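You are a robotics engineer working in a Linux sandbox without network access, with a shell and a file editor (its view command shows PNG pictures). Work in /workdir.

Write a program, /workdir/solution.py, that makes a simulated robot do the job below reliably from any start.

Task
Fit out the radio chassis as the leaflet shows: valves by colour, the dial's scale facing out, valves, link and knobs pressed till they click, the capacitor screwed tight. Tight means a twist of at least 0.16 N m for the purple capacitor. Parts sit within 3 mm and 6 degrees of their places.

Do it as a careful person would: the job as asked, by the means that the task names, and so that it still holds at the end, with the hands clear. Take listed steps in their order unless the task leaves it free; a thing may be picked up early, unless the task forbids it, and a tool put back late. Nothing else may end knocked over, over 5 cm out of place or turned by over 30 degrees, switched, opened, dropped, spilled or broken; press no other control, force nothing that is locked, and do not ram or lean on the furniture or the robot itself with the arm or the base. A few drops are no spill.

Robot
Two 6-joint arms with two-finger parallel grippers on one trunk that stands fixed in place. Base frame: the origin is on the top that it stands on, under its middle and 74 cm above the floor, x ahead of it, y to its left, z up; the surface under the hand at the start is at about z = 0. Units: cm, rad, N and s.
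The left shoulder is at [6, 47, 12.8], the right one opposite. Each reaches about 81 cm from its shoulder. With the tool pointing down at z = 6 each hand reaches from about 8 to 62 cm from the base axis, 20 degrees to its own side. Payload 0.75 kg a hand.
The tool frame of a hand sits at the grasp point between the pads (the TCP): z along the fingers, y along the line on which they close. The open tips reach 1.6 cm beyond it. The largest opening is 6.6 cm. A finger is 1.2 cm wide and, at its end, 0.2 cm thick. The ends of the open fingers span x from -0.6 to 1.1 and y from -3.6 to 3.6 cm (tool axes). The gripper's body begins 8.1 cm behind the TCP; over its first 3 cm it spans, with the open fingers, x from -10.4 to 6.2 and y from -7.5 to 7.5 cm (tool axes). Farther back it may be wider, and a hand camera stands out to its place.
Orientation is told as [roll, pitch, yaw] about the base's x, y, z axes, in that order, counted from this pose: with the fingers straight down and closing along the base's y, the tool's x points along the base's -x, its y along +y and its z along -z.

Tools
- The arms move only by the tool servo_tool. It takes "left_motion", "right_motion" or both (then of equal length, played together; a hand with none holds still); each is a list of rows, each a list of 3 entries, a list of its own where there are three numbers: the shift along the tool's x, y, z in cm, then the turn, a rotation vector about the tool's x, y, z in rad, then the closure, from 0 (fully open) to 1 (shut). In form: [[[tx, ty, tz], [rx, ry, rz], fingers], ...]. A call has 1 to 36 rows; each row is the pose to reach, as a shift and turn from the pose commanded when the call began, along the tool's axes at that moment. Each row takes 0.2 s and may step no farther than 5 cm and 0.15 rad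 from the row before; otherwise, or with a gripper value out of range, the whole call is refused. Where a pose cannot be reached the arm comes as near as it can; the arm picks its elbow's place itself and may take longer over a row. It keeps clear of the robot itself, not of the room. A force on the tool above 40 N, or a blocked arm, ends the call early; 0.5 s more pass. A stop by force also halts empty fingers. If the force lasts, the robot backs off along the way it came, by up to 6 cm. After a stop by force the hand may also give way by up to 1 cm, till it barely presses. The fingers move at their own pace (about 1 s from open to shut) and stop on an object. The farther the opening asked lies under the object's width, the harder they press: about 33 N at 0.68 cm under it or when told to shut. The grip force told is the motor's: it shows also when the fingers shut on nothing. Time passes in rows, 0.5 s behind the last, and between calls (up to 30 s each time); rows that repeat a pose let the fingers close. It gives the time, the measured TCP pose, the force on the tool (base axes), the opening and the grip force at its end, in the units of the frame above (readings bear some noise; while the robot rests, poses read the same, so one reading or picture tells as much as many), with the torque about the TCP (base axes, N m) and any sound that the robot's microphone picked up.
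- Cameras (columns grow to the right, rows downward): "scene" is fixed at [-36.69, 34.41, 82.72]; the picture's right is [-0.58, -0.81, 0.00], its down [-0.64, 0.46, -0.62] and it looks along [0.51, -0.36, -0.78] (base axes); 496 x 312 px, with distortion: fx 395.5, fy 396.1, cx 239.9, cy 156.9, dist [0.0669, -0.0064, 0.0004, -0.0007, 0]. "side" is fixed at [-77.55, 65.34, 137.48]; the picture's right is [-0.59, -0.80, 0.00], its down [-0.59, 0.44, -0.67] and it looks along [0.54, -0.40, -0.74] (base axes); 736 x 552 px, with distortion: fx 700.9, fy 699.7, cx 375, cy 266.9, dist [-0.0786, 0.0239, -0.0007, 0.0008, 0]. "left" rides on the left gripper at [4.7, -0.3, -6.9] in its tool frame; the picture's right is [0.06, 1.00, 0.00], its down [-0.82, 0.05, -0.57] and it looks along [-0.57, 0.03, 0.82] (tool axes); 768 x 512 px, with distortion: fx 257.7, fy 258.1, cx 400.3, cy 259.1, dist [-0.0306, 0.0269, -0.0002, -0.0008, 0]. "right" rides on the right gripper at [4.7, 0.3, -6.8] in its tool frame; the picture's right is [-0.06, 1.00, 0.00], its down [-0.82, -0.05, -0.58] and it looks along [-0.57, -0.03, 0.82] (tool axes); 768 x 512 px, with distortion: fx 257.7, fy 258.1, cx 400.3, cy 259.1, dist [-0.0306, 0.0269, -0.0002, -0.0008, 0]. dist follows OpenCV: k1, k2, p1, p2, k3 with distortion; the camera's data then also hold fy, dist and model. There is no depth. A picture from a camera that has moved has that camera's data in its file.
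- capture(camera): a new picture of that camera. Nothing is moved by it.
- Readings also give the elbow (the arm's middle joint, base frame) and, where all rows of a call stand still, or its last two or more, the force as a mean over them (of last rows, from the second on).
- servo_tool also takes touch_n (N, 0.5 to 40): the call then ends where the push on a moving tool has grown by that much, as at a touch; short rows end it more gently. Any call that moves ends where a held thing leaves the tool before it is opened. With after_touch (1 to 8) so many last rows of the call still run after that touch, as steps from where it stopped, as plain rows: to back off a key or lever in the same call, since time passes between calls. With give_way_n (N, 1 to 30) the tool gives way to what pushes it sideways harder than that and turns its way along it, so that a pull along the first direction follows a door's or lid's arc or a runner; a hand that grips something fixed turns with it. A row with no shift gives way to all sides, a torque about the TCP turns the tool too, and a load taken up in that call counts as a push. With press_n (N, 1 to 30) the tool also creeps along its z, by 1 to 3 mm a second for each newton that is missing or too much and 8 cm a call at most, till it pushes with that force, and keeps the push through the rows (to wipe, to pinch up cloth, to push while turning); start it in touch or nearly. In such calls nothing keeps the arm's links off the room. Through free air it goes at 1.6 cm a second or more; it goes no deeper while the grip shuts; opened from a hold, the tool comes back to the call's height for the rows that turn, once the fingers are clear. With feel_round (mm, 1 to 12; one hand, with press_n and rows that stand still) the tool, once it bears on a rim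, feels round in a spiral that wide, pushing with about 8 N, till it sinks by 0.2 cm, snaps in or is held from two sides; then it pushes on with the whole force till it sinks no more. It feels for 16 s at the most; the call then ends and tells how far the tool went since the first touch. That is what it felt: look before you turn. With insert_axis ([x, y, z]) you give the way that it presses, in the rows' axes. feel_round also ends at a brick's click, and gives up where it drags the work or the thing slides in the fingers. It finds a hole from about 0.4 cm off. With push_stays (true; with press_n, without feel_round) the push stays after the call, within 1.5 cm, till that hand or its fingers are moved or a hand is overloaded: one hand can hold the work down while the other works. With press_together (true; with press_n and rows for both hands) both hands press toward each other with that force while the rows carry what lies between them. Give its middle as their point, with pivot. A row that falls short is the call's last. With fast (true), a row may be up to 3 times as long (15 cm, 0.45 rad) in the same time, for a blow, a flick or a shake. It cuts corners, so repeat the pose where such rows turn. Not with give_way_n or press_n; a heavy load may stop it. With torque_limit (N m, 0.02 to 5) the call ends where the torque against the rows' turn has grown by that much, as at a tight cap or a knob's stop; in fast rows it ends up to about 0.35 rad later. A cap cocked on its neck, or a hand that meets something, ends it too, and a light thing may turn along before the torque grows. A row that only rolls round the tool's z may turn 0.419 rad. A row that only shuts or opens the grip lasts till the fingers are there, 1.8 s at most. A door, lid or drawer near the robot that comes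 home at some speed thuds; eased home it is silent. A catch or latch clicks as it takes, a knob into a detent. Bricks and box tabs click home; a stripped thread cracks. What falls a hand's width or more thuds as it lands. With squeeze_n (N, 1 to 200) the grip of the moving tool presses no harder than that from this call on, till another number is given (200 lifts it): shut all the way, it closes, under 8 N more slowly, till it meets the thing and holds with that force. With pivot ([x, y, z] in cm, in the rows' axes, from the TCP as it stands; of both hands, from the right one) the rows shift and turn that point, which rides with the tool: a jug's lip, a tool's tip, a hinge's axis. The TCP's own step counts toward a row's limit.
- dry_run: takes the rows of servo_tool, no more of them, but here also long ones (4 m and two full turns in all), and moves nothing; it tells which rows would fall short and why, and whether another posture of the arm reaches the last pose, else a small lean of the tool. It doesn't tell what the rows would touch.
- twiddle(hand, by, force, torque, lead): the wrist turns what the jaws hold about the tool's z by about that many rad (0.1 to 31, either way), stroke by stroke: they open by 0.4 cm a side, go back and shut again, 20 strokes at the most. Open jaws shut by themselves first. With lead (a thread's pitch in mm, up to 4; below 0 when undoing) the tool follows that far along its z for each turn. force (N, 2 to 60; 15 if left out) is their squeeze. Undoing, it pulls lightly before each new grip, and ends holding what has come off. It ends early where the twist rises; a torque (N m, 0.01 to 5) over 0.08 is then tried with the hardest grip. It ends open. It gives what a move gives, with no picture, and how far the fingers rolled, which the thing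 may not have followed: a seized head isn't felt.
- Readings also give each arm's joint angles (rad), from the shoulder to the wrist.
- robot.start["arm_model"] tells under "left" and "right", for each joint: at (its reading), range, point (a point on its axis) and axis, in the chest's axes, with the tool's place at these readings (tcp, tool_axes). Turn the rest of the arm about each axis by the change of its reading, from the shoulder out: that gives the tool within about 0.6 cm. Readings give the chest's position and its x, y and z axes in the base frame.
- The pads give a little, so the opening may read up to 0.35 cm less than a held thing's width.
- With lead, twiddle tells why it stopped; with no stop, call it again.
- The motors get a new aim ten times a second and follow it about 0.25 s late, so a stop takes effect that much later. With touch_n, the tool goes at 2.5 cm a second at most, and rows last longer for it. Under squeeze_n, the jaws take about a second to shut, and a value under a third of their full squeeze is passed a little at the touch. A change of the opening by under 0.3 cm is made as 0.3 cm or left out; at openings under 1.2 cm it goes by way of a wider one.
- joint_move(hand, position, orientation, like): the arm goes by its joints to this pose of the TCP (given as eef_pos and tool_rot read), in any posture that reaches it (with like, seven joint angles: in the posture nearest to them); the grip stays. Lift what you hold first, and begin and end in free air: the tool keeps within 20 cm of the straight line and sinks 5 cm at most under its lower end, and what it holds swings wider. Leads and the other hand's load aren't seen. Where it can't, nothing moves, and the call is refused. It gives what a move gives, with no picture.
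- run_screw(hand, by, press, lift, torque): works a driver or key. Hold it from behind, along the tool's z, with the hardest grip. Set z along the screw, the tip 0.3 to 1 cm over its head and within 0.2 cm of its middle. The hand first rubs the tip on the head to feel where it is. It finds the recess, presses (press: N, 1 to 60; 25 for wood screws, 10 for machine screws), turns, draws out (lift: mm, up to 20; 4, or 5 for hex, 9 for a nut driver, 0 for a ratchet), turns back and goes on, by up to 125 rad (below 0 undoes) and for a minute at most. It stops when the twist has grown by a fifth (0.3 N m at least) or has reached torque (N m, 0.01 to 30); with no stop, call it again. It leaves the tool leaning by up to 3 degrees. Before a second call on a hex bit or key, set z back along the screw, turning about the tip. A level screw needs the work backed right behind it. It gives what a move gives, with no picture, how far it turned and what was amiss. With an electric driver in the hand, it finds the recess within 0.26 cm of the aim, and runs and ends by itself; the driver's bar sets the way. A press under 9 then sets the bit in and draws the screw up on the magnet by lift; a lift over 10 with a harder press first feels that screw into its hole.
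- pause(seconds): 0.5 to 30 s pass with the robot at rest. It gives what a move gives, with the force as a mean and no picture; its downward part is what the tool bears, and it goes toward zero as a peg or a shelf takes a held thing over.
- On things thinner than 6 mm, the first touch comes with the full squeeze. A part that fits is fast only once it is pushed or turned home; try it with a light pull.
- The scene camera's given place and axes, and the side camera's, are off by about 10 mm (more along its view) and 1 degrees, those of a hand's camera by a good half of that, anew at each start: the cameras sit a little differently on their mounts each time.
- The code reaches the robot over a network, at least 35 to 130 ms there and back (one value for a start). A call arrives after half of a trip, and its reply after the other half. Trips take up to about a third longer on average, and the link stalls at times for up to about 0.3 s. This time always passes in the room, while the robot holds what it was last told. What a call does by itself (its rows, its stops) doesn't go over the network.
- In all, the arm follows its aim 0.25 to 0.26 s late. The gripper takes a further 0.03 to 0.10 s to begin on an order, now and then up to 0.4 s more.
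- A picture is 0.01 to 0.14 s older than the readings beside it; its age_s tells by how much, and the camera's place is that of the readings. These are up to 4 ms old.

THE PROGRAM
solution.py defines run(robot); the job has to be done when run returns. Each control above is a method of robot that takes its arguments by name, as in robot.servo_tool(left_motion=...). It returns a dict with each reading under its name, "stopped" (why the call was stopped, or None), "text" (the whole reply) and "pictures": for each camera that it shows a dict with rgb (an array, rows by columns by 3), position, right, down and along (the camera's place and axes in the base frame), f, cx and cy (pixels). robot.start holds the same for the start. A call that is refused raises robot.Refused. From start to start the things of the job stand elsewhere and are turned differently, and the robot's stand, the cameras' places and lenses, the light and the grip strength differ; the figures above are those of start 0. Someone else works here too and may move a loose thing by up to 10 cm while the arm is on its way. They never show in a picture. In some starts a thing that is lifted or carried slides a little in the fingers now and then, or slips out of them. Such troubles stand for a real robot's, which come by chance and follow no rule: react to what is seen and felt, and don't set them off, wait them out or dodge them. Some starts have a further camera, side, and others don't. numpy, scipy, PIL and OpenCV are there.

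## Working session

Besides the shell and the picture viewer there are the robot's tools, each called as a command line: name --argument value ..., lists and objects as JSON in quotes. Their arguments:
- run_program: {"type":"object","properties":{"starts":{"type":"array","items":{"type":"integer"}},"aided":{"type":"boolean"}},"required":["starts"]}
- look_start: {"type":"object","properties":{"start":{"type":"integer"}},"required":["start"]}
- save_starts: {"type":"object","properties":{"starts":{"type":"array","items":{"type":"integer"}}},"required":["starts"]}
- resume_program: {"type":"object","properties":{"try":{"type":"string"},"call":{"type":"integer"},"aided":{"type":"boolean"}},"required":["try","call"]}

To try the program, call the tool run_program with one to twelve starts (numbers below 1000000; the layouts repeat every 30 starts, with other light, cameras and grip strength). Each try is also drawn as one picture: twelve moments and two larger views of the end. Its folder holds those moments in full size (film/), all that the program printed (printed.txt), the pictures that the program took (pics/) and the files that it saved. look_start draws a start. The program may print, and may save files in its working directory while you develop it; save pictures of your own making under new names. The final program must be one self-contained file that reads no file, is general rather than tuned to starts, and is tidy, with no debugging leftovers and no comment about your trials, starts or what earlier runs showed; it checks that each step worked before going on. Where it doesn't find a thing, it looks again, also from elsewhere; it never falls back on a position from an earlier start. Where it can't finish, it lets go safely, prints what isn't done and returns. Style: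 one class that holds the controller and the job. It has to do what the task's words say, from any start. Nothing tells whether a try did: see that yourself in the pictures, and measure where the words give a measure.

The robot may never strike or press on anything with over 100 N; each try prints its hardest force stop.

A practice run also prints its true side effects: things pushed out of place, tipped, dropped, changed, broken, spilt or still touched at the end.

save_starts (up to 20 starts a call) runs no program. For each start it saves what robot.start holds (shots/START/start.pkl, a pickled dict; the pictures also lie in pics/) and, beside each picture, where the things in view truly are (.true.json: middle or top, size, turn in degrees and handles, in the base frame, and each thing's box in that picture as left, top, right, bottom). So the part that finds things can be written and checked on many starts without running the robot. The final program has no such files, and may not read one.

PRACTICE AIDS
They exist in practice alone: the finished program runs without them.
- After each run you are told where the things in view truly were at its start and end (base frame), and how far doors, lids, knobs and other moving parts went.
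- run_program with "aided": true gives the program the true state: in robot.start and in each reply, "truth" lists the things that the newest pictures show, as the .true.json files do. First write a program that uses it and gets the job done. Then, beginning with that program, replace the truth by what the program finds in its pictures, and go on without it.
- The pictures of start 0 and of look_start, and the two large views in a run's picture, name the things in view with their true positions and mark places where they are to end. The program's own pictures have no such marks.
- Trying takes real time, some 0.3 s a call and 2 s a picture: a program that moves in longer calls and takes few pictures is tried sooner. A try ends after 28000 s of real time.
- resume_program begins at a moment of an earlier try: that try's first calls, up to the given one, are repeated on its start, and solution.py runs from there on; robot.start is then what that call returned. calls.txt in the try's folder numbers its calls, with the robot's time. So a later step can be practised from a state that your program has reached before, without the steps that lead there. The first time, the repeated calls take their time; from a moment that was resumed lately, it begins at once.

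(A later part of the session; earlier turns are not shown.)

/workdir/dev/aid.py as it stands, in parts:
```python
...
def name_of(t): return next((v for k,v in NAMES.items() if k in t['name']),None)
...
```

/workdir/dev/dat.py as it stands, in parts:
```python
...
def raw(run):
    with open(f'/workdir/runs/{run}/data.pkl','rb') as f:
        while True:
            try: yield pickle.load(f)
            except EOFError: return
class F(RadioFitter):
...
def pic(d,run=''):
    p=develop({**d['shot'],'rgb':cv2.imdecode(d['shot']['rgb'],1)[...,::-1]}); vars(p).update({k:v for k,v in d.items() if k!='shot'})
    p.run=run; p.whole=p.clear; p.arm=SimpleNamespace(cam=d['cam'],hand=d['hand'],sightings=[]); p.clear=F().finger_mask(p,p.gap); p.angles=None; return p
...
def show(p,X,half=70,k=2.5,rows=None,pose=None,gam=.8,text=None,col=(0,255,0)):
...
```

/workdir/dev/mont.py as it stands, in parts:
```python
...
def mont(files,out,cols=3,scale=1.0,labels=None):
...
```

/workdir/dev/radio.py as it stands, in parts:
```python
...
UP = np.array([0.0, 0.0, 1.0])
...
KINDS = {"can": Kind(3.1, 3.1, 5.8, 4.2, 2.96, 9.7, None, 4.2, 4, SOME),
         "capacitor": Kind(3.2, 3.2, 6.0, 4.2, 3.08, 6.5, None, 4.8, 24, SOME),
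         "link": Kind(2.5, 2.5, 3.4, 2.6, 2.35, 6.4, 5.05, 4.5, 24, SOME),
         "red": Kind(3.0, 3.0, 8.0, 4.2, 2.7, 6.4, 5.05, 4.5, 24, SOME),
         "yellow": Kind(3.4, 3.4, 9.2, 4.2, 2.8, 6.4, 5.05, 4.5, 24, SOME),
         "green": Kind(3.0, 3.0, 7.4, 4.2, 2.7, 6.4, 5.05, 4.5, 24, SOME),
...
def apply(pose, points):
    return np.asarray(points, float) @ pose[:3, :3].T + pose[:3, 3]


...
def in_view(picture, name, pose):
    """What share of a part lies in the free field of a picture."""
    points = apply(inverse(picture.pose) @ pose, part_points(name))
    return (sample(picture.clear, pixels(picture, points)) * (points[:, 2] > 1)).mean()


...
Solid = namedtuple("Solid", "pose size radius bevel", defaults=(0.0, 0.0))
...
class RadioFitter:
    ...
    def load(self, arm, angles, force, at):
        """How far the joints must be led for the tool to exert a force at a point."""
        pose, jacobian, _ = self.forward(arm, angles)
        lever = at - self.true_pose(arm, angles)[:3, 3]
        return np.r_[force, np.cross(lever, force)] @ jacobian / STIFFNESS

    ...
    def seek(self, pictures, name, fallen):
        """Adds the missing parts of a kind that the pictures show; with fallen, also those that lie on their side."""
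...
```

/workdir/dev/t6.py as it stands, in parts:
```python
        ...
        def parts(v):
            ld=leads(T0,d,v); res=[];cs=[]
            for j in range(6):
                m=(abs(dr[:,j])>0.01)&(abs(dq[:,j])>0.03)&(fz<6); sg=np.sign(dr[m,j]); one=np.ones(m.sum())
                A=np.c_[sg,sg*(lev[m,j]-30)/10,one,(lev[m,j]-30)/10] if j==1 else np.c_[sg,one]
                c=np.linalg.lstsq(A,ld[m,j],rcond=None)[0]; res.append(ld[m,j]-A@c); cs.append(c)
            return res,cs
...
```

run_program --starts '[91,92,94,95,96,98,99,101,102,104]'

```text
start 91: the program ran to its end; ended at 977 s after 742 calls; force stops 0; side effects: none; picture: runs/023_start91/film.png
truly, at the start (base frame, cm): copper valve shield middle [9.2, 20.4, 3.3], turned -109.0 degrees; square coil can middle [27.2, -22.3, 2.9], turned -89.0 degrees; square coil can middle [26.9, -29.5, 2.9], turned -66.0 degrees; tuning dial plate middle [17.9, -30.7, 3.4], turned -99.0 degrees; red radio valve middle [18.8, 36.2, 4.8], turned -108.0 degrees; yellow radio valve middle [26.6, 40.2, 5.4], turned -108.0 degrees; green radio valve middle [20.7, 42.1, 4.5], turned -108.0 degrees; blue radio valve middle [22.8, 28.4, 5.2], turned -108.0 degrees; white radio valve middle [24.7, 34.3, 5.8], turned -108.0 degrees; voltage link middle [16.9, 30.3, 2.5], turned -108.0 degrees; purple capacitor middle [34.1, -35.6, 3.0], turned -63.0 degrees; radio knob middle [9.0, -20.9, 1.0], turned -86.0 degrees; radio knob middle [10.5, -26.6, 1.0], turned -128.0 degrees; radio knob middle [1.1, -33.6, 1.0], turned -63.0 degrees; dial block middle [17.9, -30.7, 1.0], turned -99.0 degrees; valve block middle [21.7, 35.2, 1.0], turned -108.0 degrees
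truly, at the end (base frame, cm): copper valve shield middle [19.4, 0.0, 7.7], turned -138.0 degrees; square coil can middle [25.8, 6.6, 7.1], turned 91.0 degrees; square coil can middle [25.8, 13.0, 7.1], turned 0.0 degrees; tuning dial plate middle [12.3, 7.9, 7.0], turned -90.0 degrees; red radio valve middle [19.4, 12.3, 8.5], turned -169.0 degrees; yellow radio valve middle [19.4, 6.2, 9.0], turned -168.0 degrees; green radio valve middle [19.4, 0.0, 8.1], turned 177.0 degrees; blue radio valve middle [19.4, -6.2, 8.9], turned -138.0 degrees; white radio valve middle [19.4, -12.4, 9.4], turned -122.0 degrees; voltage link middle [25.8, -5.4, 6.1], turned 147.0 degrees; purple capacitor middle [25.8, 0.4, 7.4], turned -18.0 degrees; radio knob middle [12.8, -3.0, 5.7], turned -116.0 degrees; radio knob middle [12.8, -13.4, 5.7], turned 37.0 degrees; radio knob middle [12.8, -8.2, 5.7], turned 60.0 degrees; valve block middle [21.7, 35.2, 1.0], turned -108.0 degrees; dial block middle [17.7, -30.6, 1.0], turned -99.0 degrees
The chassis is fitted out.

start 92: the program ran to its end; ended at 866 s after 626 calls; force stops 0; side effects: none; picture: runs/023_start92/film.png
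truly, at the start (base frame, cm): copper valve shield middle [10.2, 20.5, 3.3], turned -109.0 degrees; square coil can middle [29.6, -20.3, 2.9], turned -70.0 degrees; square coil can middle [25.7, -28.1, 2.9], turned -83.0 degrees; tuning dial plate middle [19.1, -27.0, 3.4], turned -90.0 degrees; red radio valve middle [21.4, 33.3, 4.8], turned -98.0 degrees; yellow radio valve middle [28.5, 38.5, 5.4], turned -98.0 degrees; green radio valve middle [22.4, 39.4, 4.5], turned -98.0 degrees; blue radio valve middle [26.7, 26.2, 5.2], turned -98.0 degrees; white radio valve middle [27.6, 32.4, 5.8], turned -98.0 degrees; voltage link middle [20.5, 27.2, 2.5], turned -98.0 degrees; purple capacitor middle [24.1, -37.5, 3.0], turned -94.0 degrees; radio knob middle [2.2, -23.8, 1.0], turned -113.0 degrees; radio knob middle [11.2, -30.0, 1.0], turned -55.0 degrees; radio knob middle [11.7, -23.9, 1.0], turned -94.0 degrees; radio leaflet middle [48.9, -5.8, 13.3], turned -104.0 degrees; radio chassis middle [19.0, 0.0, 4.6], turned -90.0 degrees
truly, at the end (base frame, cm): copper valve shield middle [19.4, 0.0, 7.7], turned -157.0 degrees; square coil can middle [25.8, 6.6, 7.1], turned -89.0 degrees; square coil can middle [25.8, 13.0, 7.1], turned 0.0 degrees; tuning dial plate middle [12.4, 8.1, 7.0], turned -90.0 degrees; red radio valve middle [19.4, 12.4, 8.4], turned -158.0 degrees; yellow radio valve middle [19.4, 6.2, 9.0], turned -173.0 degrees; green radio valve middle [19.4, 0.0, 8.1], turned -128.0 degrees; blue radio valve middle [19.4, -6.1, 8.9], turned -128.0 degrees; white radio valve middle [19.4, -12.4, 9.4], turned -109.0 degrees; voltage link middle [25.8, -5.4, 6.1], turned 157.0 degrees; purple capacitor middle [25.8, 0.4, 7.4], turned -49.0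 degrees; radio knob middle [12.8, -8.2, 5.7], turned 18.0 degrees; radio knob middle [12.8, -3.0, 5.7], turned -69.0 degrees; radio knob middle [12.8, -13.4, 5.7], turned 56.0 degrees; valve block middle [24.5, 32.8, 1.0], turned -98.0 degrees; dial block middle [19.2, -27.0, 1.0], turned -90.0 degrees
The chassis is fitted out.

start 94: the program ran to its end; ended at 965 s after 679 calls; force stops 0; side effects: none; picture: runs/023_start94/film.png
truly, at the start (base frame, cm): copper valve shield middle [-0.3, 18.5, 3.3], turned -80.0 degrees; square coil can middle [24.1, -20.2, 2.9], turned -105.0 degrees; square coil can middle [30.2, -34.6, 2.9], turned -72.0 degrees; tuning dial plate middle [16.8, -26.5, 3.4], turned -94.0 degrees; red radio valve middle [19.2, 28.1, 4.8], turned -78.0 degrees; yellow radio valve middle [24.0, 35.5, 5.4], turned -78.0 degrees; green radio valve middle [17.9, 34.1, 4.5], turned -78.0 degrees; blue radio valve middle [26.6, 23.3, 5.2], turned -78.0 degrees; white radio valve middle [25.3, 29.4, 5.8], turned -78.0 degrees; voltage link middle [20.6, 22.0, 2.5], turned -78.0 degrees; purple capacitor middle [27.1, -40.6, 3.0], turned -95.0 degrees; radio knob middle [-1.6, -19.3, 1.0], turned -84.0 degrees; radio knob middle [2.8, -29.8, 1.0], turned -121.0 degrees; radio knob middle [9.0, -27.1, 1.0], turned -64.0 degrees; radio leaflet middle [44.0, -1.4, 13.3], turned -90.0 degrees; valve block middle [22.3, 28.7, 1.0], turned -78.0 degrees
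truly, at the end (base frame, cm): copper valve shield middle [19.4, 0.0, 7.7], turned -95.0 degrees; square coil can middle [25.8, 6.6, 7.1], turned -90.0 degrees; square coil can middle [25.8, 13.0, 7.1], turned 0.0 degrees; tuning dial plate middle [12.4, 7.9, 7.0], turned -90.0 degrees; red radio valve middle [19.4, 12.4, 8.4], turned -168.0 degrees; yellow radio valve middle [19.4, 6.2, 9.1], turned -168.0 degrees; green radio valve middle [19.4, 0.0, 8.1], turned -122.0 degrees; blue radio valve middle [19.4, -6.2, 8.9], turned -93.0 degrees; white radio valve middle [19.4, -12.4, 9.4], turned -91.0 degrees; voltage link middle [25.8, -5.4, 6.1], turned 147.0 degrees; purple capacitor middle [25.8, 0.4, 7.4], turned -30.0 degrees; radio knob middle [12.8, -3.0, 5.7], turned -131.0 degrees; radio knob middle [12.8, -8.2, 5.7], turned -1.0 degrees; radio knob middle [12.8, -13.4, 5.7], turned -112.0 degrees; valve block middle [22.3, 28.7, 1.0], turned -78.0 degrees; dial block middle [16.8, -26.5, 1.0], turned -94.0 degrees
The chassis is fitted out.

start 95: the program ran to its end; ended at 911 s after 670 calls; force stops 0; side effects: none; picture: runs/023_start95/film.png
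truly, at the start (base frame, cm): copper valve shield middle [7.1, 22.5, 3.3], turned -93.0 degrees; square coil can middle [26.8, -22.9, 2.9], turned -115.0 degrees; square coil can middle [24.0, -36.0, 2.9], turned -82.0 degrees; tuning dial plate middle [17.9, -30.0, 3.4], turned -88.0 degrees; red radio valve middle [24.6, 36.4, 4.8], turned -124.0 degrees; yellow radio valve middle [33.2, 38.1, 5.4], turned -124.0 degrees; green radio valve middle [28.1, 41.6, 4.5], turned -124.0 degrees; blue radio valve middle [26.3, 27.8, 5.2], turned -124.0 degrees; white radio valve middle [29.8, 32.9, 5.8], turned -124.0 degrees; voltage link middle [21.2, 31.3, 2.5], turned -124.0 degrees; purple capacitor middle [35.4, -39.0, 3.0], turned -74.0 degrees; radio knob middle [7.0, -23.4, 1.0], turned -72.0 degrees; radio knob middle [2.3, -17.3, 1.0], turned -106.0 degrees; radio knob middle [7.4, -30.6, 1.0], turned -78.0 degrees; valve block middle [27.2, 34.7, 1.0], turned -124.0 degrees; dial block middle [17.9, -30.0, 1.0], turned -88.0 degrees
truly, at the end (base frame, cm): copper valve shield middle [19.4, 0.0, 7.7], turned 85.0 degrees; square coil can middle [25.8, 13.0, 7.1], turned -90.0 degrees; square coil can middle [25.8, 6.6, 7.1], turned -1.0 degrees; tuning dial plate middle [12.4, 7.9, 7.0], turned -90.0 degrees; red radio valve middle [19.4, 12.4, 8.4], turned 176.0 degrees; yellow radio valve middle [19.4, 6.2, 9.0], turned -168.0 degrees; green radio valve middle [19.4, 0.0, 8.1], turned 132.0 degrees; blue radio valve middle [19.4, -6.2, 8.8], turned -154.0 degrees; white radio valve middle [19.4, -12.5, 9.5], turned -3.0 degrees; voltage link middle [25.8, -5.4, 6.1], turned 146.0 degrees; purple capacitor middle [25.8, 0.4, 7.4], turned -14.0 degrees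; radio knob middle [12.8, -3.0, 5.7], turned -99.0 degrees; radio knob middle [12.8, -13.4, 5.7], turned -160.0 degrees; radio knob middle [12.8, -8.2, 5.7], turned 73.0 degrees; valve block middle [27.2, 34.7, 1.0], turned -124.0 degrees; dial block middle [17.9, -30.0, 1.0], turned -88.0 degrees
The chassis is fitted out.

start 96: the program ran to its end; ended at 882 s after 637 calls; force stops 0; side effects: none; picture: runs/023_start96/film.png
truly, at the start (base frame, cm): copper valve shield middle [10.8, 28.7, 3.3], turned -120.0 degrees; square coil can middle [23.9, -26.1, 2.9], turned -98.0 degrees; square coil can middle [37.5, -27.4, 2.9], turned -67.0 degrees; tuning dial plate middle [17.6, -31.2, 3.4], turned -84.0 degrees; red radio valve middle [24.7, 31.7, 4.8], turned -61.0 degrees; yellow radio valve middle [27.0, 40.2, 5.4], turned -61.0 degrees; green radio valve middle [21.6, 37.1, 4.5], turned -61.0 degrees; blue radio valve middle [33.1, 29.4, 5.2], turned -61.0 degrees; white radio valve middle [30.1, 34.8, 5.8], turned -61.0 degrees; voltage link middle [27.7, 26.3, 2.5], turned -61.0 degrees; purple capacitor middle [25.3, -41.8, 3.0], turned -92.0 degrees; radio knob middle [-1.7, -20.3, 1.0], turned -84.0 degrees; radio knob middle [4.7, -28.4, 1.0], turned -120.0 degrees; radio knob middle [-1.2, -28.4, 1.0], turned -103.0 degrees; radio leaflet middle [42.2, -1.2, 13.3], turned -83.0 degrees; radio chassis middle [19.0, 0.0, 4.6], turned -90.0 degrees
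truly, at the end (base frame, cm): copper valve shield middle [19.3, 0.0, 7.7], turned -165.0 degrees; square coil can middle [25.7, 13.0, 7.1], turned -90.0 degrees; square coil can middle [25.7, 6.5, 7.1], turned -90.0 degrees; tuning dial plate middle [12.4, 7.9, 7.0], turned -90.0 degrees; red radio valve middle [19.4, 12.4, 8.5], turned -167.0 degrees; yellow radio valve middle [19.4, 6.2, 9.0], turned -166.0 degrees; green radio valve middle [19.4, 0.0, 8.1], turned -121.0 degrees; blue radio valve middle [19.4, -6.2, 8.9], turned -106.0 degrees; white radio valve middle [19.4, -12.4, 9.5], turned -90.0 degrees; voltage link middle [25.8, -5.4, 6.1], turned 149.0 degrees; purple capacitor middle [25.8, 0.4, 7.4], turned -47.0 degrees; radio knob middle [12.8, -3.0, 5.7], turned -128.0 degrees; radio knob middle [12.8, -13.4, 5.7], turned -180.0 degrees; radio knob middle [12.8, -8.2, 5.7], turned 2.0 degrees; valve block middle [27.4, 33.3, 1.0], turned -61.0 degrees; dial block middle [17.7, -31.2, 1.0], turned -84.0 degrees
The chassis is fitted out.

start 98: the program ran to its end; ended at 864 s after 589 calls; force stops 0; side effects: none; picture: runs/023_start98/film.png
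truly, at the start (base frame, cm): copper valve shield middle [9.1, 24.9, 3.3], turned -82.0 degrees; square coil can middle [27.2, -26.6, 2.9], turned -90.0 degrees; square coil can middle [21.1, -36.7, 2.9], turned -87.0 degrees; tuning dial plate middle [18.6, -25.2, 3.4], turned -101.0 degrees; red radio valve middle [21.3, 29.2, 4.8], turned -81.0 degrees; yellow radio valve middle [26.5, 36.2, 5.4], turned -81.0 degrees; green radio valve middle [20.4, 35.3, 4.5], turned -81.0 degrees; blue radio valve middle [28.3, 24.0, 5.2], turned -81.0 degrees; white radio valve middle [27.4, 30.1, 5.8], turned -81.0 degrees; voltage link middle [22.2, 23.1, 2.5], turned -81.0 degrees; purple capacitor middle [33.0, -41.6, 3.0], turned -116.0 degrees; radio knob middle [9.5, -20.2, 1.0], turned -88.0 degrees; radio knob middle [6.6, -26.4, 1.0], turned -98.0 degrees; radio knob middle [3.6, -34.4, 1.0], turned -61.0 degrees; radio leaflet middle [42.6, -10.5, 13.3], turned -92.0 degrees; radio chassis middle [19.0, 0.0, 4.6], turned -90.0 degrees
truly, at the end (base frame, cm): copper valve shield middle [19.4, -0.1, 7.7], turned -128.0 degrees; square coil can middle [25.8, 6.5, 7.1], turned 0.0 degrees; square coil can middle [25.8, 13.0, 7.1], turned 0.0 degrees; tuning dial plate middle [12.3, 7.9, 7.0], turned -90.0 degrees; red radio valve middle [19.4, 12.4, 8.4], turned -156.0 degrees; yellow radio valve middle [19.4, 6.2, 9.0], turned -171.0 degrees; green radio valve middle [19.4, 0.0, 8.1], turned -127.0 degrees; blue radio valve middle [19.4, -6.2, 8.8], turned -111.0 degrees; white radio valve middle [19.4, -12.4, 9.4], turned -98.0 degrees; voltage link middle [25.8, -5.4, 6.1], turned 141.0 degrees; purple capacitor middle [25.8, 0.4, 7.4], turned -68.0 degrees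; radio knob middle [12.8, -13.4, 5.7], turned 61.0 degrees; radio knob middle [12.8, -3.0, 5.7], turned -128.0 degrees; radio knob middle [12.8, -8.2, 5.7], turned 59.0 degrees; valve block middle [24.4, 29.6, 1.0], turned -81.0 degrees; dial block middle [18.6, -25.2, 1.0], turned -101.0 degrees
The chassis is fitted out.

start 99: the program ran to its end; ended at 926 s after 620 calls; force stops 0; side effects: none; picture: runs/023_start99/film.png
truly, at the start (base frame, cm): copper valve shield middle [4.8, 22.4, 3.3], turned -106.0 degrees; square coil can middle [30.3, -22.3, 2.9], turned -114.0 degrees; square coil can middle [27.8, -35.2, 2.9], turned -88.0 degrees; tuning dial plate middle [19.5, -28.2, 3.4], turned -109.0 degrees; red radio valve middle [17.8, 30.0, 4.8], turned -91.0 degrees; yellow radio valve middle [24.1, 36.1, 5.4], turned -91.0 degrees; green radio valve middle [17.9, 36.2, 4.5], turned -91.0 degrees; blue radio valve middle [23.9, 23.7, 5.2], turned -91.0 degrees; white radio valve middle [24.0, 29.9, 5.8], turned -91.0 degrees; voltage link middle [17.7, 23.8, 2.5], turned -91.0 degrees; purple capacitor middle [35.3, -37.9, 3.0], turned -127.0 degrees; radio knob middle [5.2, -17.8, 1.0], turned -115.0 degrees; radio knob middle [6.6, -26.1, 1.0], turned -61.0 degrees; radio knob middle [20.3, -40.3, 1.0], turned -67.0 degrees; radio leaflet middle [42.0, 7.6, 13.3], turned -84.0 degrees; radio chassis middle [19.0, 0.0, 4.6], turned -90.0 degrees
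truly, at the end (base frame, cm): copper valve shield middle [19.3, 0.0, 7.7], turned -136.0 degrees; square coil can middle [25.8, 13.0, 7.1], turned -90.0 degrees; square coil can middle [25.8, 6.5, 7.1], turned 0.0 degrees; tuning dial plate middle [12.4, 7.9, 7.0], turned -90.0 degrees; red radio valve middle [19.4, 12.4, 8.5], turned -166.0 degrees; yellow radio valve middle [19.4, 6.2, 9.0], turned -166.0 degrees; green radio valve middle [19.4, 0.0, 8.1], turned -121.0 degrees; blue radio valve middle [19.4, -6.2, 8.9], turned -106.0 degrees; white radio valve middle [19.4, -12.4, 9.5], turned -106.0 degrees; voltage link middle [25.8, -5.4, 6.1], turned 149.0 degrees; purple capacitor middle [25.8, 0.4, 7.4], turned -82.0 degrees; radio knob middle [12.8, -13.4, 5.7], turned -145.0 degrees; radio knob middle [12.8, -3.0, 5.7], turned -95.0 degrees; radio knob middle [12.8, -8.2, 5.7], turned 144.0 degrees; valve block middle [20.9, 29.9, 1.0], turned -91.0 degrees; dial block middle [19.5, -28.2, 1.0], turned -109.0 degrees
The chassis is fitted out.

start 101: the program ran to its end; ended at 926 s after 667 calls; force stops 0; side effects: none; picture: runs/023_start101/film.png
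truly, at the start (base frame, cm): copper valve shield middle [12.4, 29.2, 3.3], turned -56.0 degrees; square coil can middle [27.8, -24.9, 2.9], turned -105.0 degrees; square coil can middle [26.8, -37.0, 2.9], turned -111.0 degrees; tuning dial plate middle [17.3, -29.0, 3.4], turned -105.0 degrees; red radio valve middle [19.4, 34.7, 4.8], turned -89.0 degrees; yellow radio valve middle [25.6, 41.0, 5.4], turned -89.0 degrees; green radio valve middle [19.4, 40.9, 4.5], turned -89.0 degrees; blue radio valve middle [25.7, 28.6, 5.2], turned -89.0 degrees; white radio valve middle [25.6, 34.8, 5.8], turned -89.0 degrees; voltage link middle [19.5, 28.5, 2.5], turned -89.0 degrees; purple capacitor middle [37.8, -29.2, 3.0], turned -108.0 degrees; radio knob middle [10.0, -24.0, 1.0], turned -98.0 degrees; radio knob middle [4.4, -25.4, 1.0], turned -118.0 degrees; radio knob middle [-0.8, -35.5, 1.0], turned -76.0 degrees; radio leaflet middle [42.3, 9.1, 13.3], turned -91.0 degrees; radio chassis middle [19.0, 0.0, 4.6], turned -90.0 degrees
truly, at the end (base frame, cm): copper valve shield middle [19.4, 0.0, 7.7], turned -102.0 degrees; square coil can middle [25.8, 13.0, 7.1], turned -90.0 degrees; square coil can middle [25.8, 6.6, 7.1], turned 0.0 degrees; tuning dial plate middle [12.4, 8.0, 7.0], turned -89.0 degrees; red radio valve middle [19.4, 12.4, 8.5], turned -164.0 degrees; yellow radio valve middle [19.4, 6.2, 9.1], turned -165.0 degrees; green radio valve middle [19.4, 0.0, 8.2], turned 0.0 degrees; blue radio valve middle [19.4, -6.2, 8.8], turned -119.0 degrees; white radio valve middle [19.4, -12.4, 9.4], turned -119.0 degrees; voltage link middle [25.8, -5.4, 6.1], turned 151.0 degrees; purple capacitor middle [25.8, 0.4, 7.4], turned -78.0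 degrees; radio knob middle [12.8, -3.0, 5.7], turned -97.0 degrees; radio knob middle [12.8, -8.2, 5.7], turned 2.0 degrees; radio knob middle [12.8, -13.4, 5.7], turned 44.0 degrees; valve block middle [22.5, 34.7, 1.0], turned -89.0 degrees; dial block middle [17.3, -29.0, 1.0], turned -105.0 degrees
The chassis is fitted out.

start 102: the program ran to its end; ended at 878 s after 659 calls; force stops 0; side effects: none; picture: runs/023_start102/film.png
truly, at the start (base frame, cm): copper valve shield middle [13.0, 27.0, 3.3], turned -97.0 degrees; square coil can middle [25.1, -23.4, 2.9], turned -79.0 degrees; square coil can middle [25.1, -31.0, 2.9], turned -86.0 degrees; tuning dial plate middle [14.5, -25.0, 3.4], turned -86.0 degrees; red radio valve middle [24.5, 34.7, 4.8], turned -102.0 degrees; yellow radio valve middle [31.9, 39.5, 5.4], turned -102.0 degrees; green radio valve middle [25.8, 40.8, 4.5], turned -102.0 degrees; blue radio valve middle [29.4, 27.4, 5.2], turned -102.0 degrees; white radio valve middle [30.6, 33.5, 5.8], turned -102.0 degrees; voltage link middle [23.3, 28.6, 2.5], turned -102.0 degrees; purple capacitor middle [25.4, -42.4, 3.0], turned -111.0 degrees; radio knob middle [-0.8, -22.1, 1.0], turned -125.0 degrees; radio knob middle [-0.1, -30.2, 1.0], turned -85.0 degrees; radio knob middle [20.3, -37.2, 1.0], turned -87.0 degrees; radio chassis middle [19.0, 0.0, 4.6], turned -90.0 degrees; radio leaflet middle [44.8, -9.7, 13.3], turned -83.0 degrees
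truly, at the end (base frame, cm): copper valve shield middle [19.3, -0.1, 7.7], turned -141.0 degrees; square coil can middle [25.8, 6.6, 7.1], turned -90.0 degrees; square coil can middle [25.8, 12.9, 7.1], turned 0.0 degrees; tuning dial plate middle [12.4, 7.9, 7.0], turned -90.0 degrees; red radio valve middle [19.4, 12.4, 8.4], turned -162.0 degrees; yellow radio valve middle [19.4, 6.2, 9.0], turned -27.0 degrees; green radio valve middle [19.4, 0.0, 8.1], turned -117.0 degrees; blue radio valve middle [19.4, -6.2, 8.8], turned -132.0 degrees; white radio valve middle [19.4, -12.5, 9.5], turned -117.0 degrees; voltage link middle [25.8, -5.4, 6.1], turned 154.0 degrees; purple capacitor middle [25.8, 0.4, 7.4], turned -66.0 degrees; radio knob middle [12.8, -8.2, 5.7], turned 10.0 degrees; radio knob middle [12.8, -3.0, 5.7], turned -130.0 degrees; radio knob middle [12.8, -13.4, 5.7], turned 93.0 degrees; valve block middle [27.6, 34.1, 1.0], turned -102.0 degrees; dial block middle [14.5, -25.0, 1.0], turned -86.0 degrees
The chassis is fitted out.

start 104: the program ran to its end; ended at 843 s after 616 calls; force stops 0; side effects: none; picture: runs/023_start104/film.png
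truly, at the start (base frame, cm): copper valve shield middle [11.1, 22.4, 3.3], turned -75.0 degrees; square coil can middle [25.3, -20.3, 2.9], turned -110.0 degrees; square coil can middle [26.8, -27.9, 2.9], turned -99.0 degrees; tuning dial plate middle [17.5, -30.9, 3.4], turned -82.0 degrees; red radio valve middle [22.4, 29.3, 4.8], turned -80.0 degrees; yellow radio valve middle [27.5, 36.4, 5.4], turned -80.0 degrees; green radio valve middle [21.4, 35.4, 4.5], turned -80.0 degrees; blue radio valve middle [29.6, 24.2, 5.2], turned -80.0 degrees; white radio valve middle [28.6, 30.3, 5.8], turned -80.0 degrees; voltage link middle [23.5, 23.1, 2.5], turned -80.0 degrees; purple capacitor middle [38.5, -35.7, 3.0], turned -78.0 degrees; radio knob middle [7.6, -21.3, 1.0], turned -55.0 degrees; radio knob middle [1.9, -19.5, 1.0], turned -128.0 degrees; radio knob middle [2.9, -31.8, 1.0], turned -88.0 degrees; radio leaflet middle [46.5, 0.8, 13.3], turned -83.0 degrees; radio chassis middle [19.0, 0.0, 4.6], turned -90.0 degrees
truly, at the end (base frame, cm): copper valve shield middle [19.4, 0.0, 7.7], turned -120.0 degrees; square coil can middle [25.8, 13.0, 7.1], turned -90.0 degrees; square coil can middle [25.8, 6.5, 7.1], turned -90.0 degrees; tuning dial plate middle [12.4, 7.9, 7.0], turned -90.0 degrees; red radio valve middle [19.4, 12.3, 8.5], turned -155.0 degrees; yellow radio valve middle [19.4, 6.2, 9.1], turned -170.0 degrees; green radio valve middle [19.4, 0.0, 8.1], turned -126.0 degrees; blue radio valve middle [19.4, -6.2, 8.8], turned -111.0 degrees; white radio valve middle [19.4, -12.4, 9.4], turned -110.0 degrees; voltage link middle [25.8, -5.4, 6.1], turned 143.0 degrees; purple capacitor middle [25.8, 0.4, 7.4], turned -27.0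 degrees; radio knob middle [12.8, -13.4, 5.7], turned -101.0 degrees; radio knob middle [12.8, -3.0, 5.7], turned -174.0 degrees; radio knob middle [12.8, -8.2, 5.7], turned 47.0 degrees; dial block middle [17.5, -30.9, 1.0], turned -82.0 degrees; valve block middle [25.5, 29.8, 1.0], turned -80.0 degrees
The chassis is fitted out.
```

```bash
cd /workdir; cmp solution.py dev/radio.py && echo same; cp solution.py /tmp/solution_023.py; ls runs/023_start91 runs/023_start91/film; head -c 1500 runs/023_start91/calls.txt; echo; for s in 91 92 94 95 96 98 99 101 102 104; do echo $s $(wc -l < runs/023_start$s/calls.txt) $(cat runs/023_start$s/printed.txt); done
```

```text
same
runs/023_start91:
calls.txt
film
film.png
pics
printed.txt
solution.py

runs/023_start91/film:
00_0s.png
01_34s.png
02_77s.png
03_136s.png
04_176s.png
05_235s.png
06_331s.png
07_414s.png
08_513s.png
09_639s.png
10_877s.png
11_977s.png
1 3.3 s servo_tool
2 8.1 s servo_tool
3 8.2 s capture
4 12.6 s servo_tool
5 12.6 s capture
6 18.9 s servo_tool
7 18.9 s capture
8 22.4 s servo_tool
9 22.4 s capture
10 26.5 s servo_tool
11 26.5 s capture
12 31.2 s servo_tool
13 31.2 s capture
14 34.1 s servo_tool
15 34.1 s capture
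16 36.5 s servo_tool
17 36.6 s capture
18 39.4 s servo_tool
19 39.5 s capture
20 41.7 s servo_tool
21 41.7 s capture
22 45.8 s servo_tool
23 49.9 s servo_tool
24 50.0 s capture
25 55.5 s servo_tool
26 55.5 s capture
27 61.8 s servo_tool
28 61.8 s capture
29 65.3 s servo_tool
30 65.3 s capture
31 69.4 s servo_tool
32 69.5 s capture
33 74.2 s servo_tool
34 74.2 s capture
35 77.1 s servo_tool
36 77.2 s capture
37 79.6 s servo_tool
38 79.6 s capture
39 82.6 s servo_tool
40 82.7 s capture
41 84.9 s servo_tool
42 85.0 s capture
43 117.8 s servo_tool
44 117.8 s dry_run
45 118.1 s dry_run
46 119.3 s servo_tool
47 122.4 s servo_tool
48 122.5 s capture
49 125.8 s servo_tool
50 126.5 s servo_tool
51 126.6 s capture
52 128.0 s servo_tool
53 129.6 s servo_tool
54 130.7 s servo_tool
55 130.8 s capture
56 136.1 s servo_tool
57 136.1 s capture
58 137.0 s servo_tool
59 137.8 s servo_tool
60 138.5 s servo_tool
61 139.3 s servo_tool
62 139.3 s capture
63 140.5 s servo_tool
64 141.9 s servo_tool
65 143.2 s servo_tool
66 144.6 s servo_tool
67 145.5 s servo_tool
68 147.5 s servo_tool
69 149.1 s servo_tool
70 155.2 s servo_tool
71 155.3 s dry_run
72 155.4 s dry_run
73 156.5 s servo_tool
74 163.1 s servo_tool
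75 163.1 s ca
91 742 The chassis is fitted out.
92 626 The chassis is fitted out.
94 679 The chassis is fitted out.
95 670 The chassis is fitted out.
96 637 The chassis is fitted out.
98 589 The chassis is fitted out.
99 620 The chassis is fitted out.
101 667 The chassis is fitted out.
102 659 The chassis is fitted out.
104 616 The chassis is fitted out.
```

View /workdir/runs/023_start91/film.png

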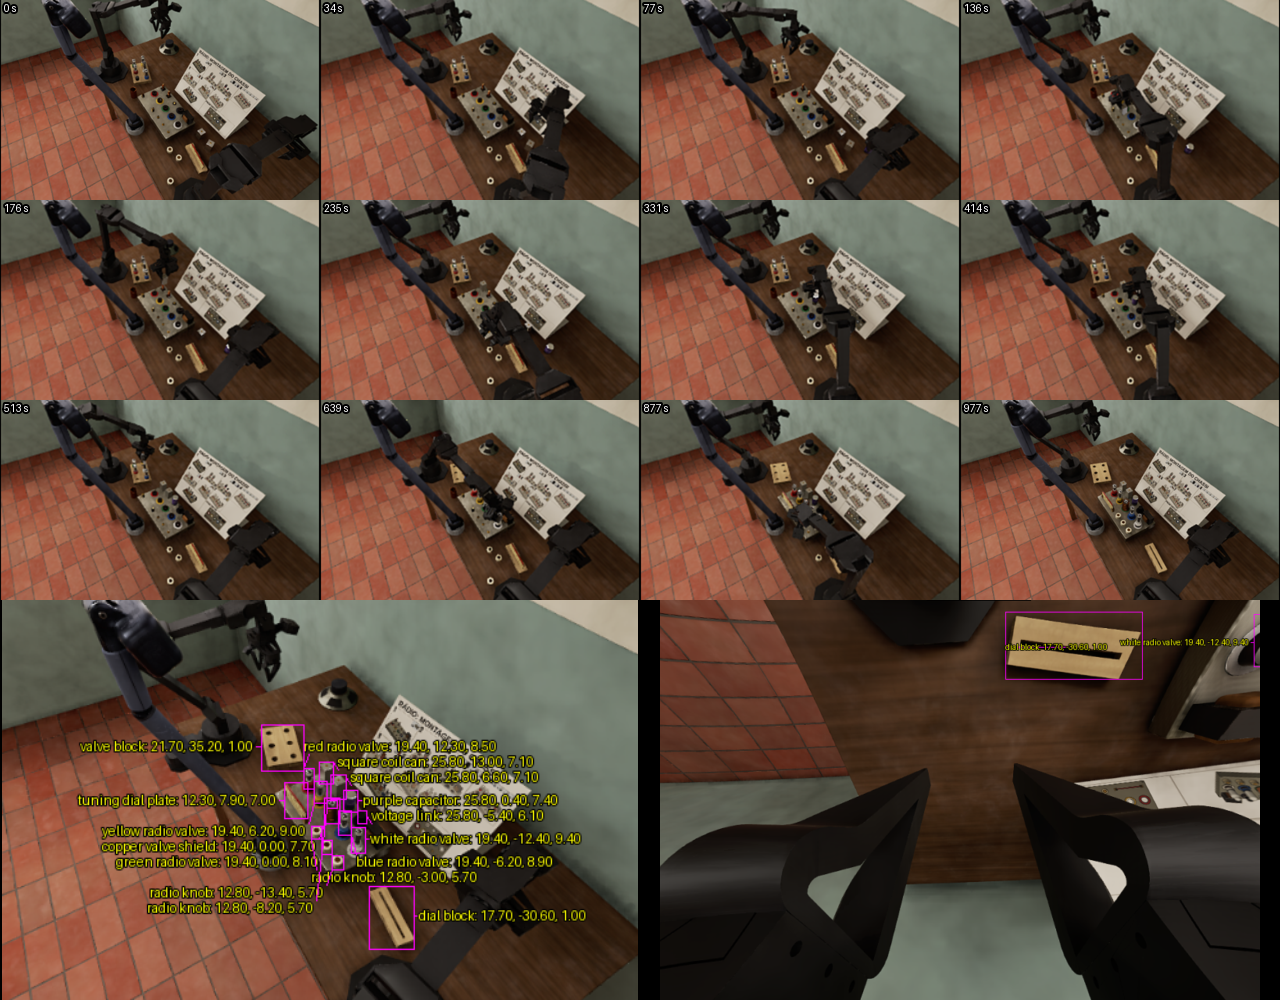

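```bash
cd /workdir/dev; cat > lk.py <<'EOF'
"""offline: seek lying parts in the knock surveys"""
from dat import *
import multiprocessing as mp,time
def one(a):
    run,k=a
    D=[d for d in raw(run) if d['tag']=='survey' and d['n']>50]
    groups=[]
    for d in D:
        if not groups or groups[-1][-1]['hand']!=d['hand']: groups.append([])
        groups[-1].append(d)
    laid=pickle.load(open(f'/workdir/runs/{run}/laid.pkl','rb')); out=''
    if k>=len(groups): return ''
    P=[pic(d) for d in groups[k]]; d=groups[k][-1]
    for name,pose in laid:
        if (pose[1,3]>0)!=(d['hand']=='left'): continue
        s=F(); s.base=d['base']; s.fixtures={k:Solid(*x) for k,x in d['fixtures'].items()}; s.arms={1:1,-1:-1}; s.shoulder=lambda a:apply(s.base,(6,47*a,12.8))
        s.parts=[SimpleNamespace(name=n,pose=p,fitted=f) for n,p,f in d['parts'] if not np.allclose(p,pose)]
        n=len(s.parts); t=time.process_time(); s.seek(P,name,True)
        T=[t for p in P for t in p.truth if name_of(t)==name and t['tilt']>45]
        mid=np.array(T[0]['centre'])-(19,d['y0'],0) if T else apply(pose,KINDS[name].height/2*UP)
        out+=f"{run} round {k//2} {name} {'' if T else '(not in truth)'} moved {np.linalg.norm(mid-apply(pose,KINDS[name].height/2*UP)):.1f}: "
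        for q in s.parts[n:]:
            if q.name==name: out+=f"off {apply(q.pose,KINDS[name].height/2*UP)-mid} axis {np.degrees(np.arccos(np.clip(q.pose[:3,2]@pose[:3,2],-1,1))):.0f};"
        out+=f' {time.process_time()-t:.0f}s\n'
    return out
if __name__=='__main__':
    runs=sorted(r.split('/')[-1] for g in sys.argv[1].split(',') for r in glob.glob(f'/workdir/runs/{g}*'))
    with mp.Pool(2) as pool:
        L=sorted(l for out in pool.imap(one,[(r,k) for r in runs for k in range(6)]) for l in out.splitlines())
    for l in sorted(L,key=lambda l:(l.split()[3],l)): print(l)
EOF
time OMP_NUM_THREADS=1 OPENBLAS_NUM_THREADS=1 python lk.py 022
```

```text
022_start0 round 0 can  moved 0.2: off [-0.07 -0.2  -0.05] axis 180; 16s
022_start0 round 1 can  moved 0.2: off [ 0.02 -0.22 -0.05] axis 180; 18s
022_start0 round 2 can  moved 0.2: off [-0.09 -0.13 -0.05] axis 0; 18s
022_start2 round 0 can  moved 0.3: off [-0.09  0.04 -0.05] axis 179; 14s
022_start2 round 1 can  moved 0.3: off [-0.06 -0.44 -0.05] axis 1; 16s
022_start2 round 2 can  moved 0.3: off [-0.2  -0.23 -0.05] axis 179; 17s
022_start9 round 0 can  moved 0.1: off [-0.11 -0.1  -0.05] axis 180; 14s
022_start9 round 1 can  moved 0.1: off [ 0.   -0.16 -0.05] axis 0; 14s
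022_start9 round 2 can  moved 0.1: off [-0.15 -0.05 -0.05] axis 180; 14s
022_start0 round 0 capacitor  moved 0.9: off [-0.13 -0.17  0.  ] axis 0; 4s
022_start0 round 1 capacitor  moved 0.9: off [-0.01 -0.23  0.  ] axis 0; 2s
022_start0 round 2 capacitor  moved 0.9: off [-0.15 -0.12  0.  ] axis 0; 3s
022_start1 round 0 capacitor  moved 0.4: off [-0.2  -0.21  0.  ] axis 1; 3s
022_start1 round 1 capacitor  moved 0.4: off [-0.11 -0.32 -0.  ] axis 0; 2s
022_start1 round 2 capacitor  moved 0.4: off [-0.23 -0.25 -0.  ] axis 1; 2s
022_start13 round 0 capacitor  moved 0.4: off [-0.11 -0.03 -0.  ] axis 0; 2s
022_start13 round 1 capacitor  moved 0.4: off [ 0.1  -0.12 -0.  ] axis 0; 2s
022_start13 round 2 capacitor  moved 0.4: off [-0.15  0.05 -0.  ] axis 0; 3s
022_start9 round 0 capacitor  moved 0.1: off [ 0.1  -0.19  0.  ] axis 1; 1s
022_start9 round 1 capacitor  moved 0.1: off [ 0.09 -0.23  0.  ] axis 0; 2s
022_start9 round 2 capacitor  moved 0.1: off [ 0.03 -0.13  0.  ] axis 1; 2s
022_start1 round 0 knob  moved 0.6: off [-0.15 -0.03  0.05] axis 0; 9s
022_start1 round 1 knob  moved 0.6: off [0.   0.12 0.05] axis 179; 10s
022_start1 round 2 knob  moved 0.6: off [-0.15  0.13  0.05] axis 179; 10s
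022_start13 round 0 knob  moved 0.2: off [0.03 0.02 0.05] axis 1; 9s
022_start13 round 1 knob  moved 0.2: off [-0.01 -0.09  0.05] axis 2; 10s
022_start13 round 2 knob  moved 0.2: off [-0.04  0.05  0.05] axis 0; 9s
022_start2 round 0 knob  moved 0.5: off [-0.04  0.16  0.05] axis 1; 7s
022_start2 round 1 knob  moved 0.5: off [-0.   -0.02  0.05] axis 1; 9s
022_start2 round 2 knob  moved 0.5: off [-0.06  0.18  0.05] axis 176; 8s
022_start4 round 0 knob  moved 0.2: off [-0.06 -0.05  0.05] axis 3; 8s
022_start4 round 1 knob  moved 0.2: off [ 0.01 -0.16  0.05] axis 180; 9s
022_start4 round 2 knob  moved 0.2: off [-0.2   0.01  0.05] axis 179; 9s
022_start9 round 0 knob  moved 0.2: off [-0.07 -0.01  0.05] axis 1; 6s
022_start9 round 1 knob  moved 0.2: off [-0.06 -0.04  0.05] axis 178; 6s
022_start9 round 2 knob  moved 0.2: off [-0.23  0.04  0.05] axis 1; 6s
022_start2 round 0 link  moved 0.2: off [ 0.95  0.14 -0.05] axis 101; 13s
022_start2 round 1 link  moved 0.2: off [ 1.11  0.55 -0.05] axis 178; 11s
022_start2 round 2 link  moved 0.2: off [ 1.03 -0.27 -0.05] axis 92; 14s
022_start1 round 0 red  moved 0.5: off [-3.46  0.12  0.1 ] axis 170; 3s
022_start1 round 1 red  moved 0.5: off [0.09 0.21 0.1 ] axis 1; 2s
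022_start1 round 2 red  moved 0.5: off [-0.31 -0.12  0.1 ] axis 1; 3s
022_start2 round 0 red  moved 1.1: off [-3.52  1.06  0.1 ] axis 179; 2s
022_start2 round 1 red  moved 1.1:  2s
022_start2 round 2 red  moved 1.1: off [-3.59  1.07  0.1 ] axis 178; 3s
022_start0 round 0 shield  moved 0.6:  1s
022_start0 round 1 shield  moved 0.6:  2s
022_start0 round 2 shield  moved 0.6:  1s
022_start1 round 0 shield  moved 0.3:  2s
022_start1 round 1 shield  moved 0.3:  2s
022_start1 round 2 shield  moved 0.3:  2s
022_start13 round 0 shield  moved 1.0: off [-0.05  0.16  0.  ] axis 1; 2s
022_start13 round 1 shield  moved 1.0:  2s
022_start13 round 2 shield  moved 1.0:  2s
022_start2 round 0 shield  moved 0.1:  2s
022_start2 round 1 shield  moved 0.1:  2s
022_start2 round 2 shield  moved 0.1:  3s
022_start4 round 0 shield  moved 0.6:  2s
022_start4 round 1 shield  moved 0.6:  3s
022_start4 round 2 shield  moved 0.6:  2s
022_start9 round 0 shield  moved 0.8:  2s
022_start9 round 1 shield  moved 0.8:  2s
022_start9 round 2 shield  moved 0.8:  2s
real	3m24.390s
user	6m27.949s
sys	0m0.947s
```

```bash
cd /workdir/dev; cat > lv.py <<'EOF'
from dat import *
names=sys.argv[2].split(','); ims=[]
for run in sorted(r.split('/')[-1] for g in sys.argv[1].split(',') for r in glob.glob(f'/workdir/runs/{g}*')):
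    laid=pickle.load(open(f'/workdir/runs/{run}/laid.pkl','rb'))
    P=[pic(d) for d in raw(run) if d['tag']=='survey' and d['n']>50]
    for name,pose in laid:
        if name not in names: continue
        V=[p for p in P if in_view(p,name,pose)>.7]
        V=[V[int(i)] for i in np.linspace(0,len(V)-1,int(sys.argv[3]))] if V else []
        for p in V:
            mid=apply(pose,KINDS[name].height/2*UP); e=p.pose[:3,3]-mid; r=np.linalg.norm(e)
            ims.append(show(p,mid,half=1100/r,k=r/1100*100,text=f'{run[9:]} {name[:3]} top.eye {pose[:3,2]@e/r:.1f} r{r:.0f}',gam=.7))
mont(ims,'/workdir/v/lv.png',int(sys.argv[3]))
EOF
python lv.py 022 can,shield 6
```

```text
(no output)
```

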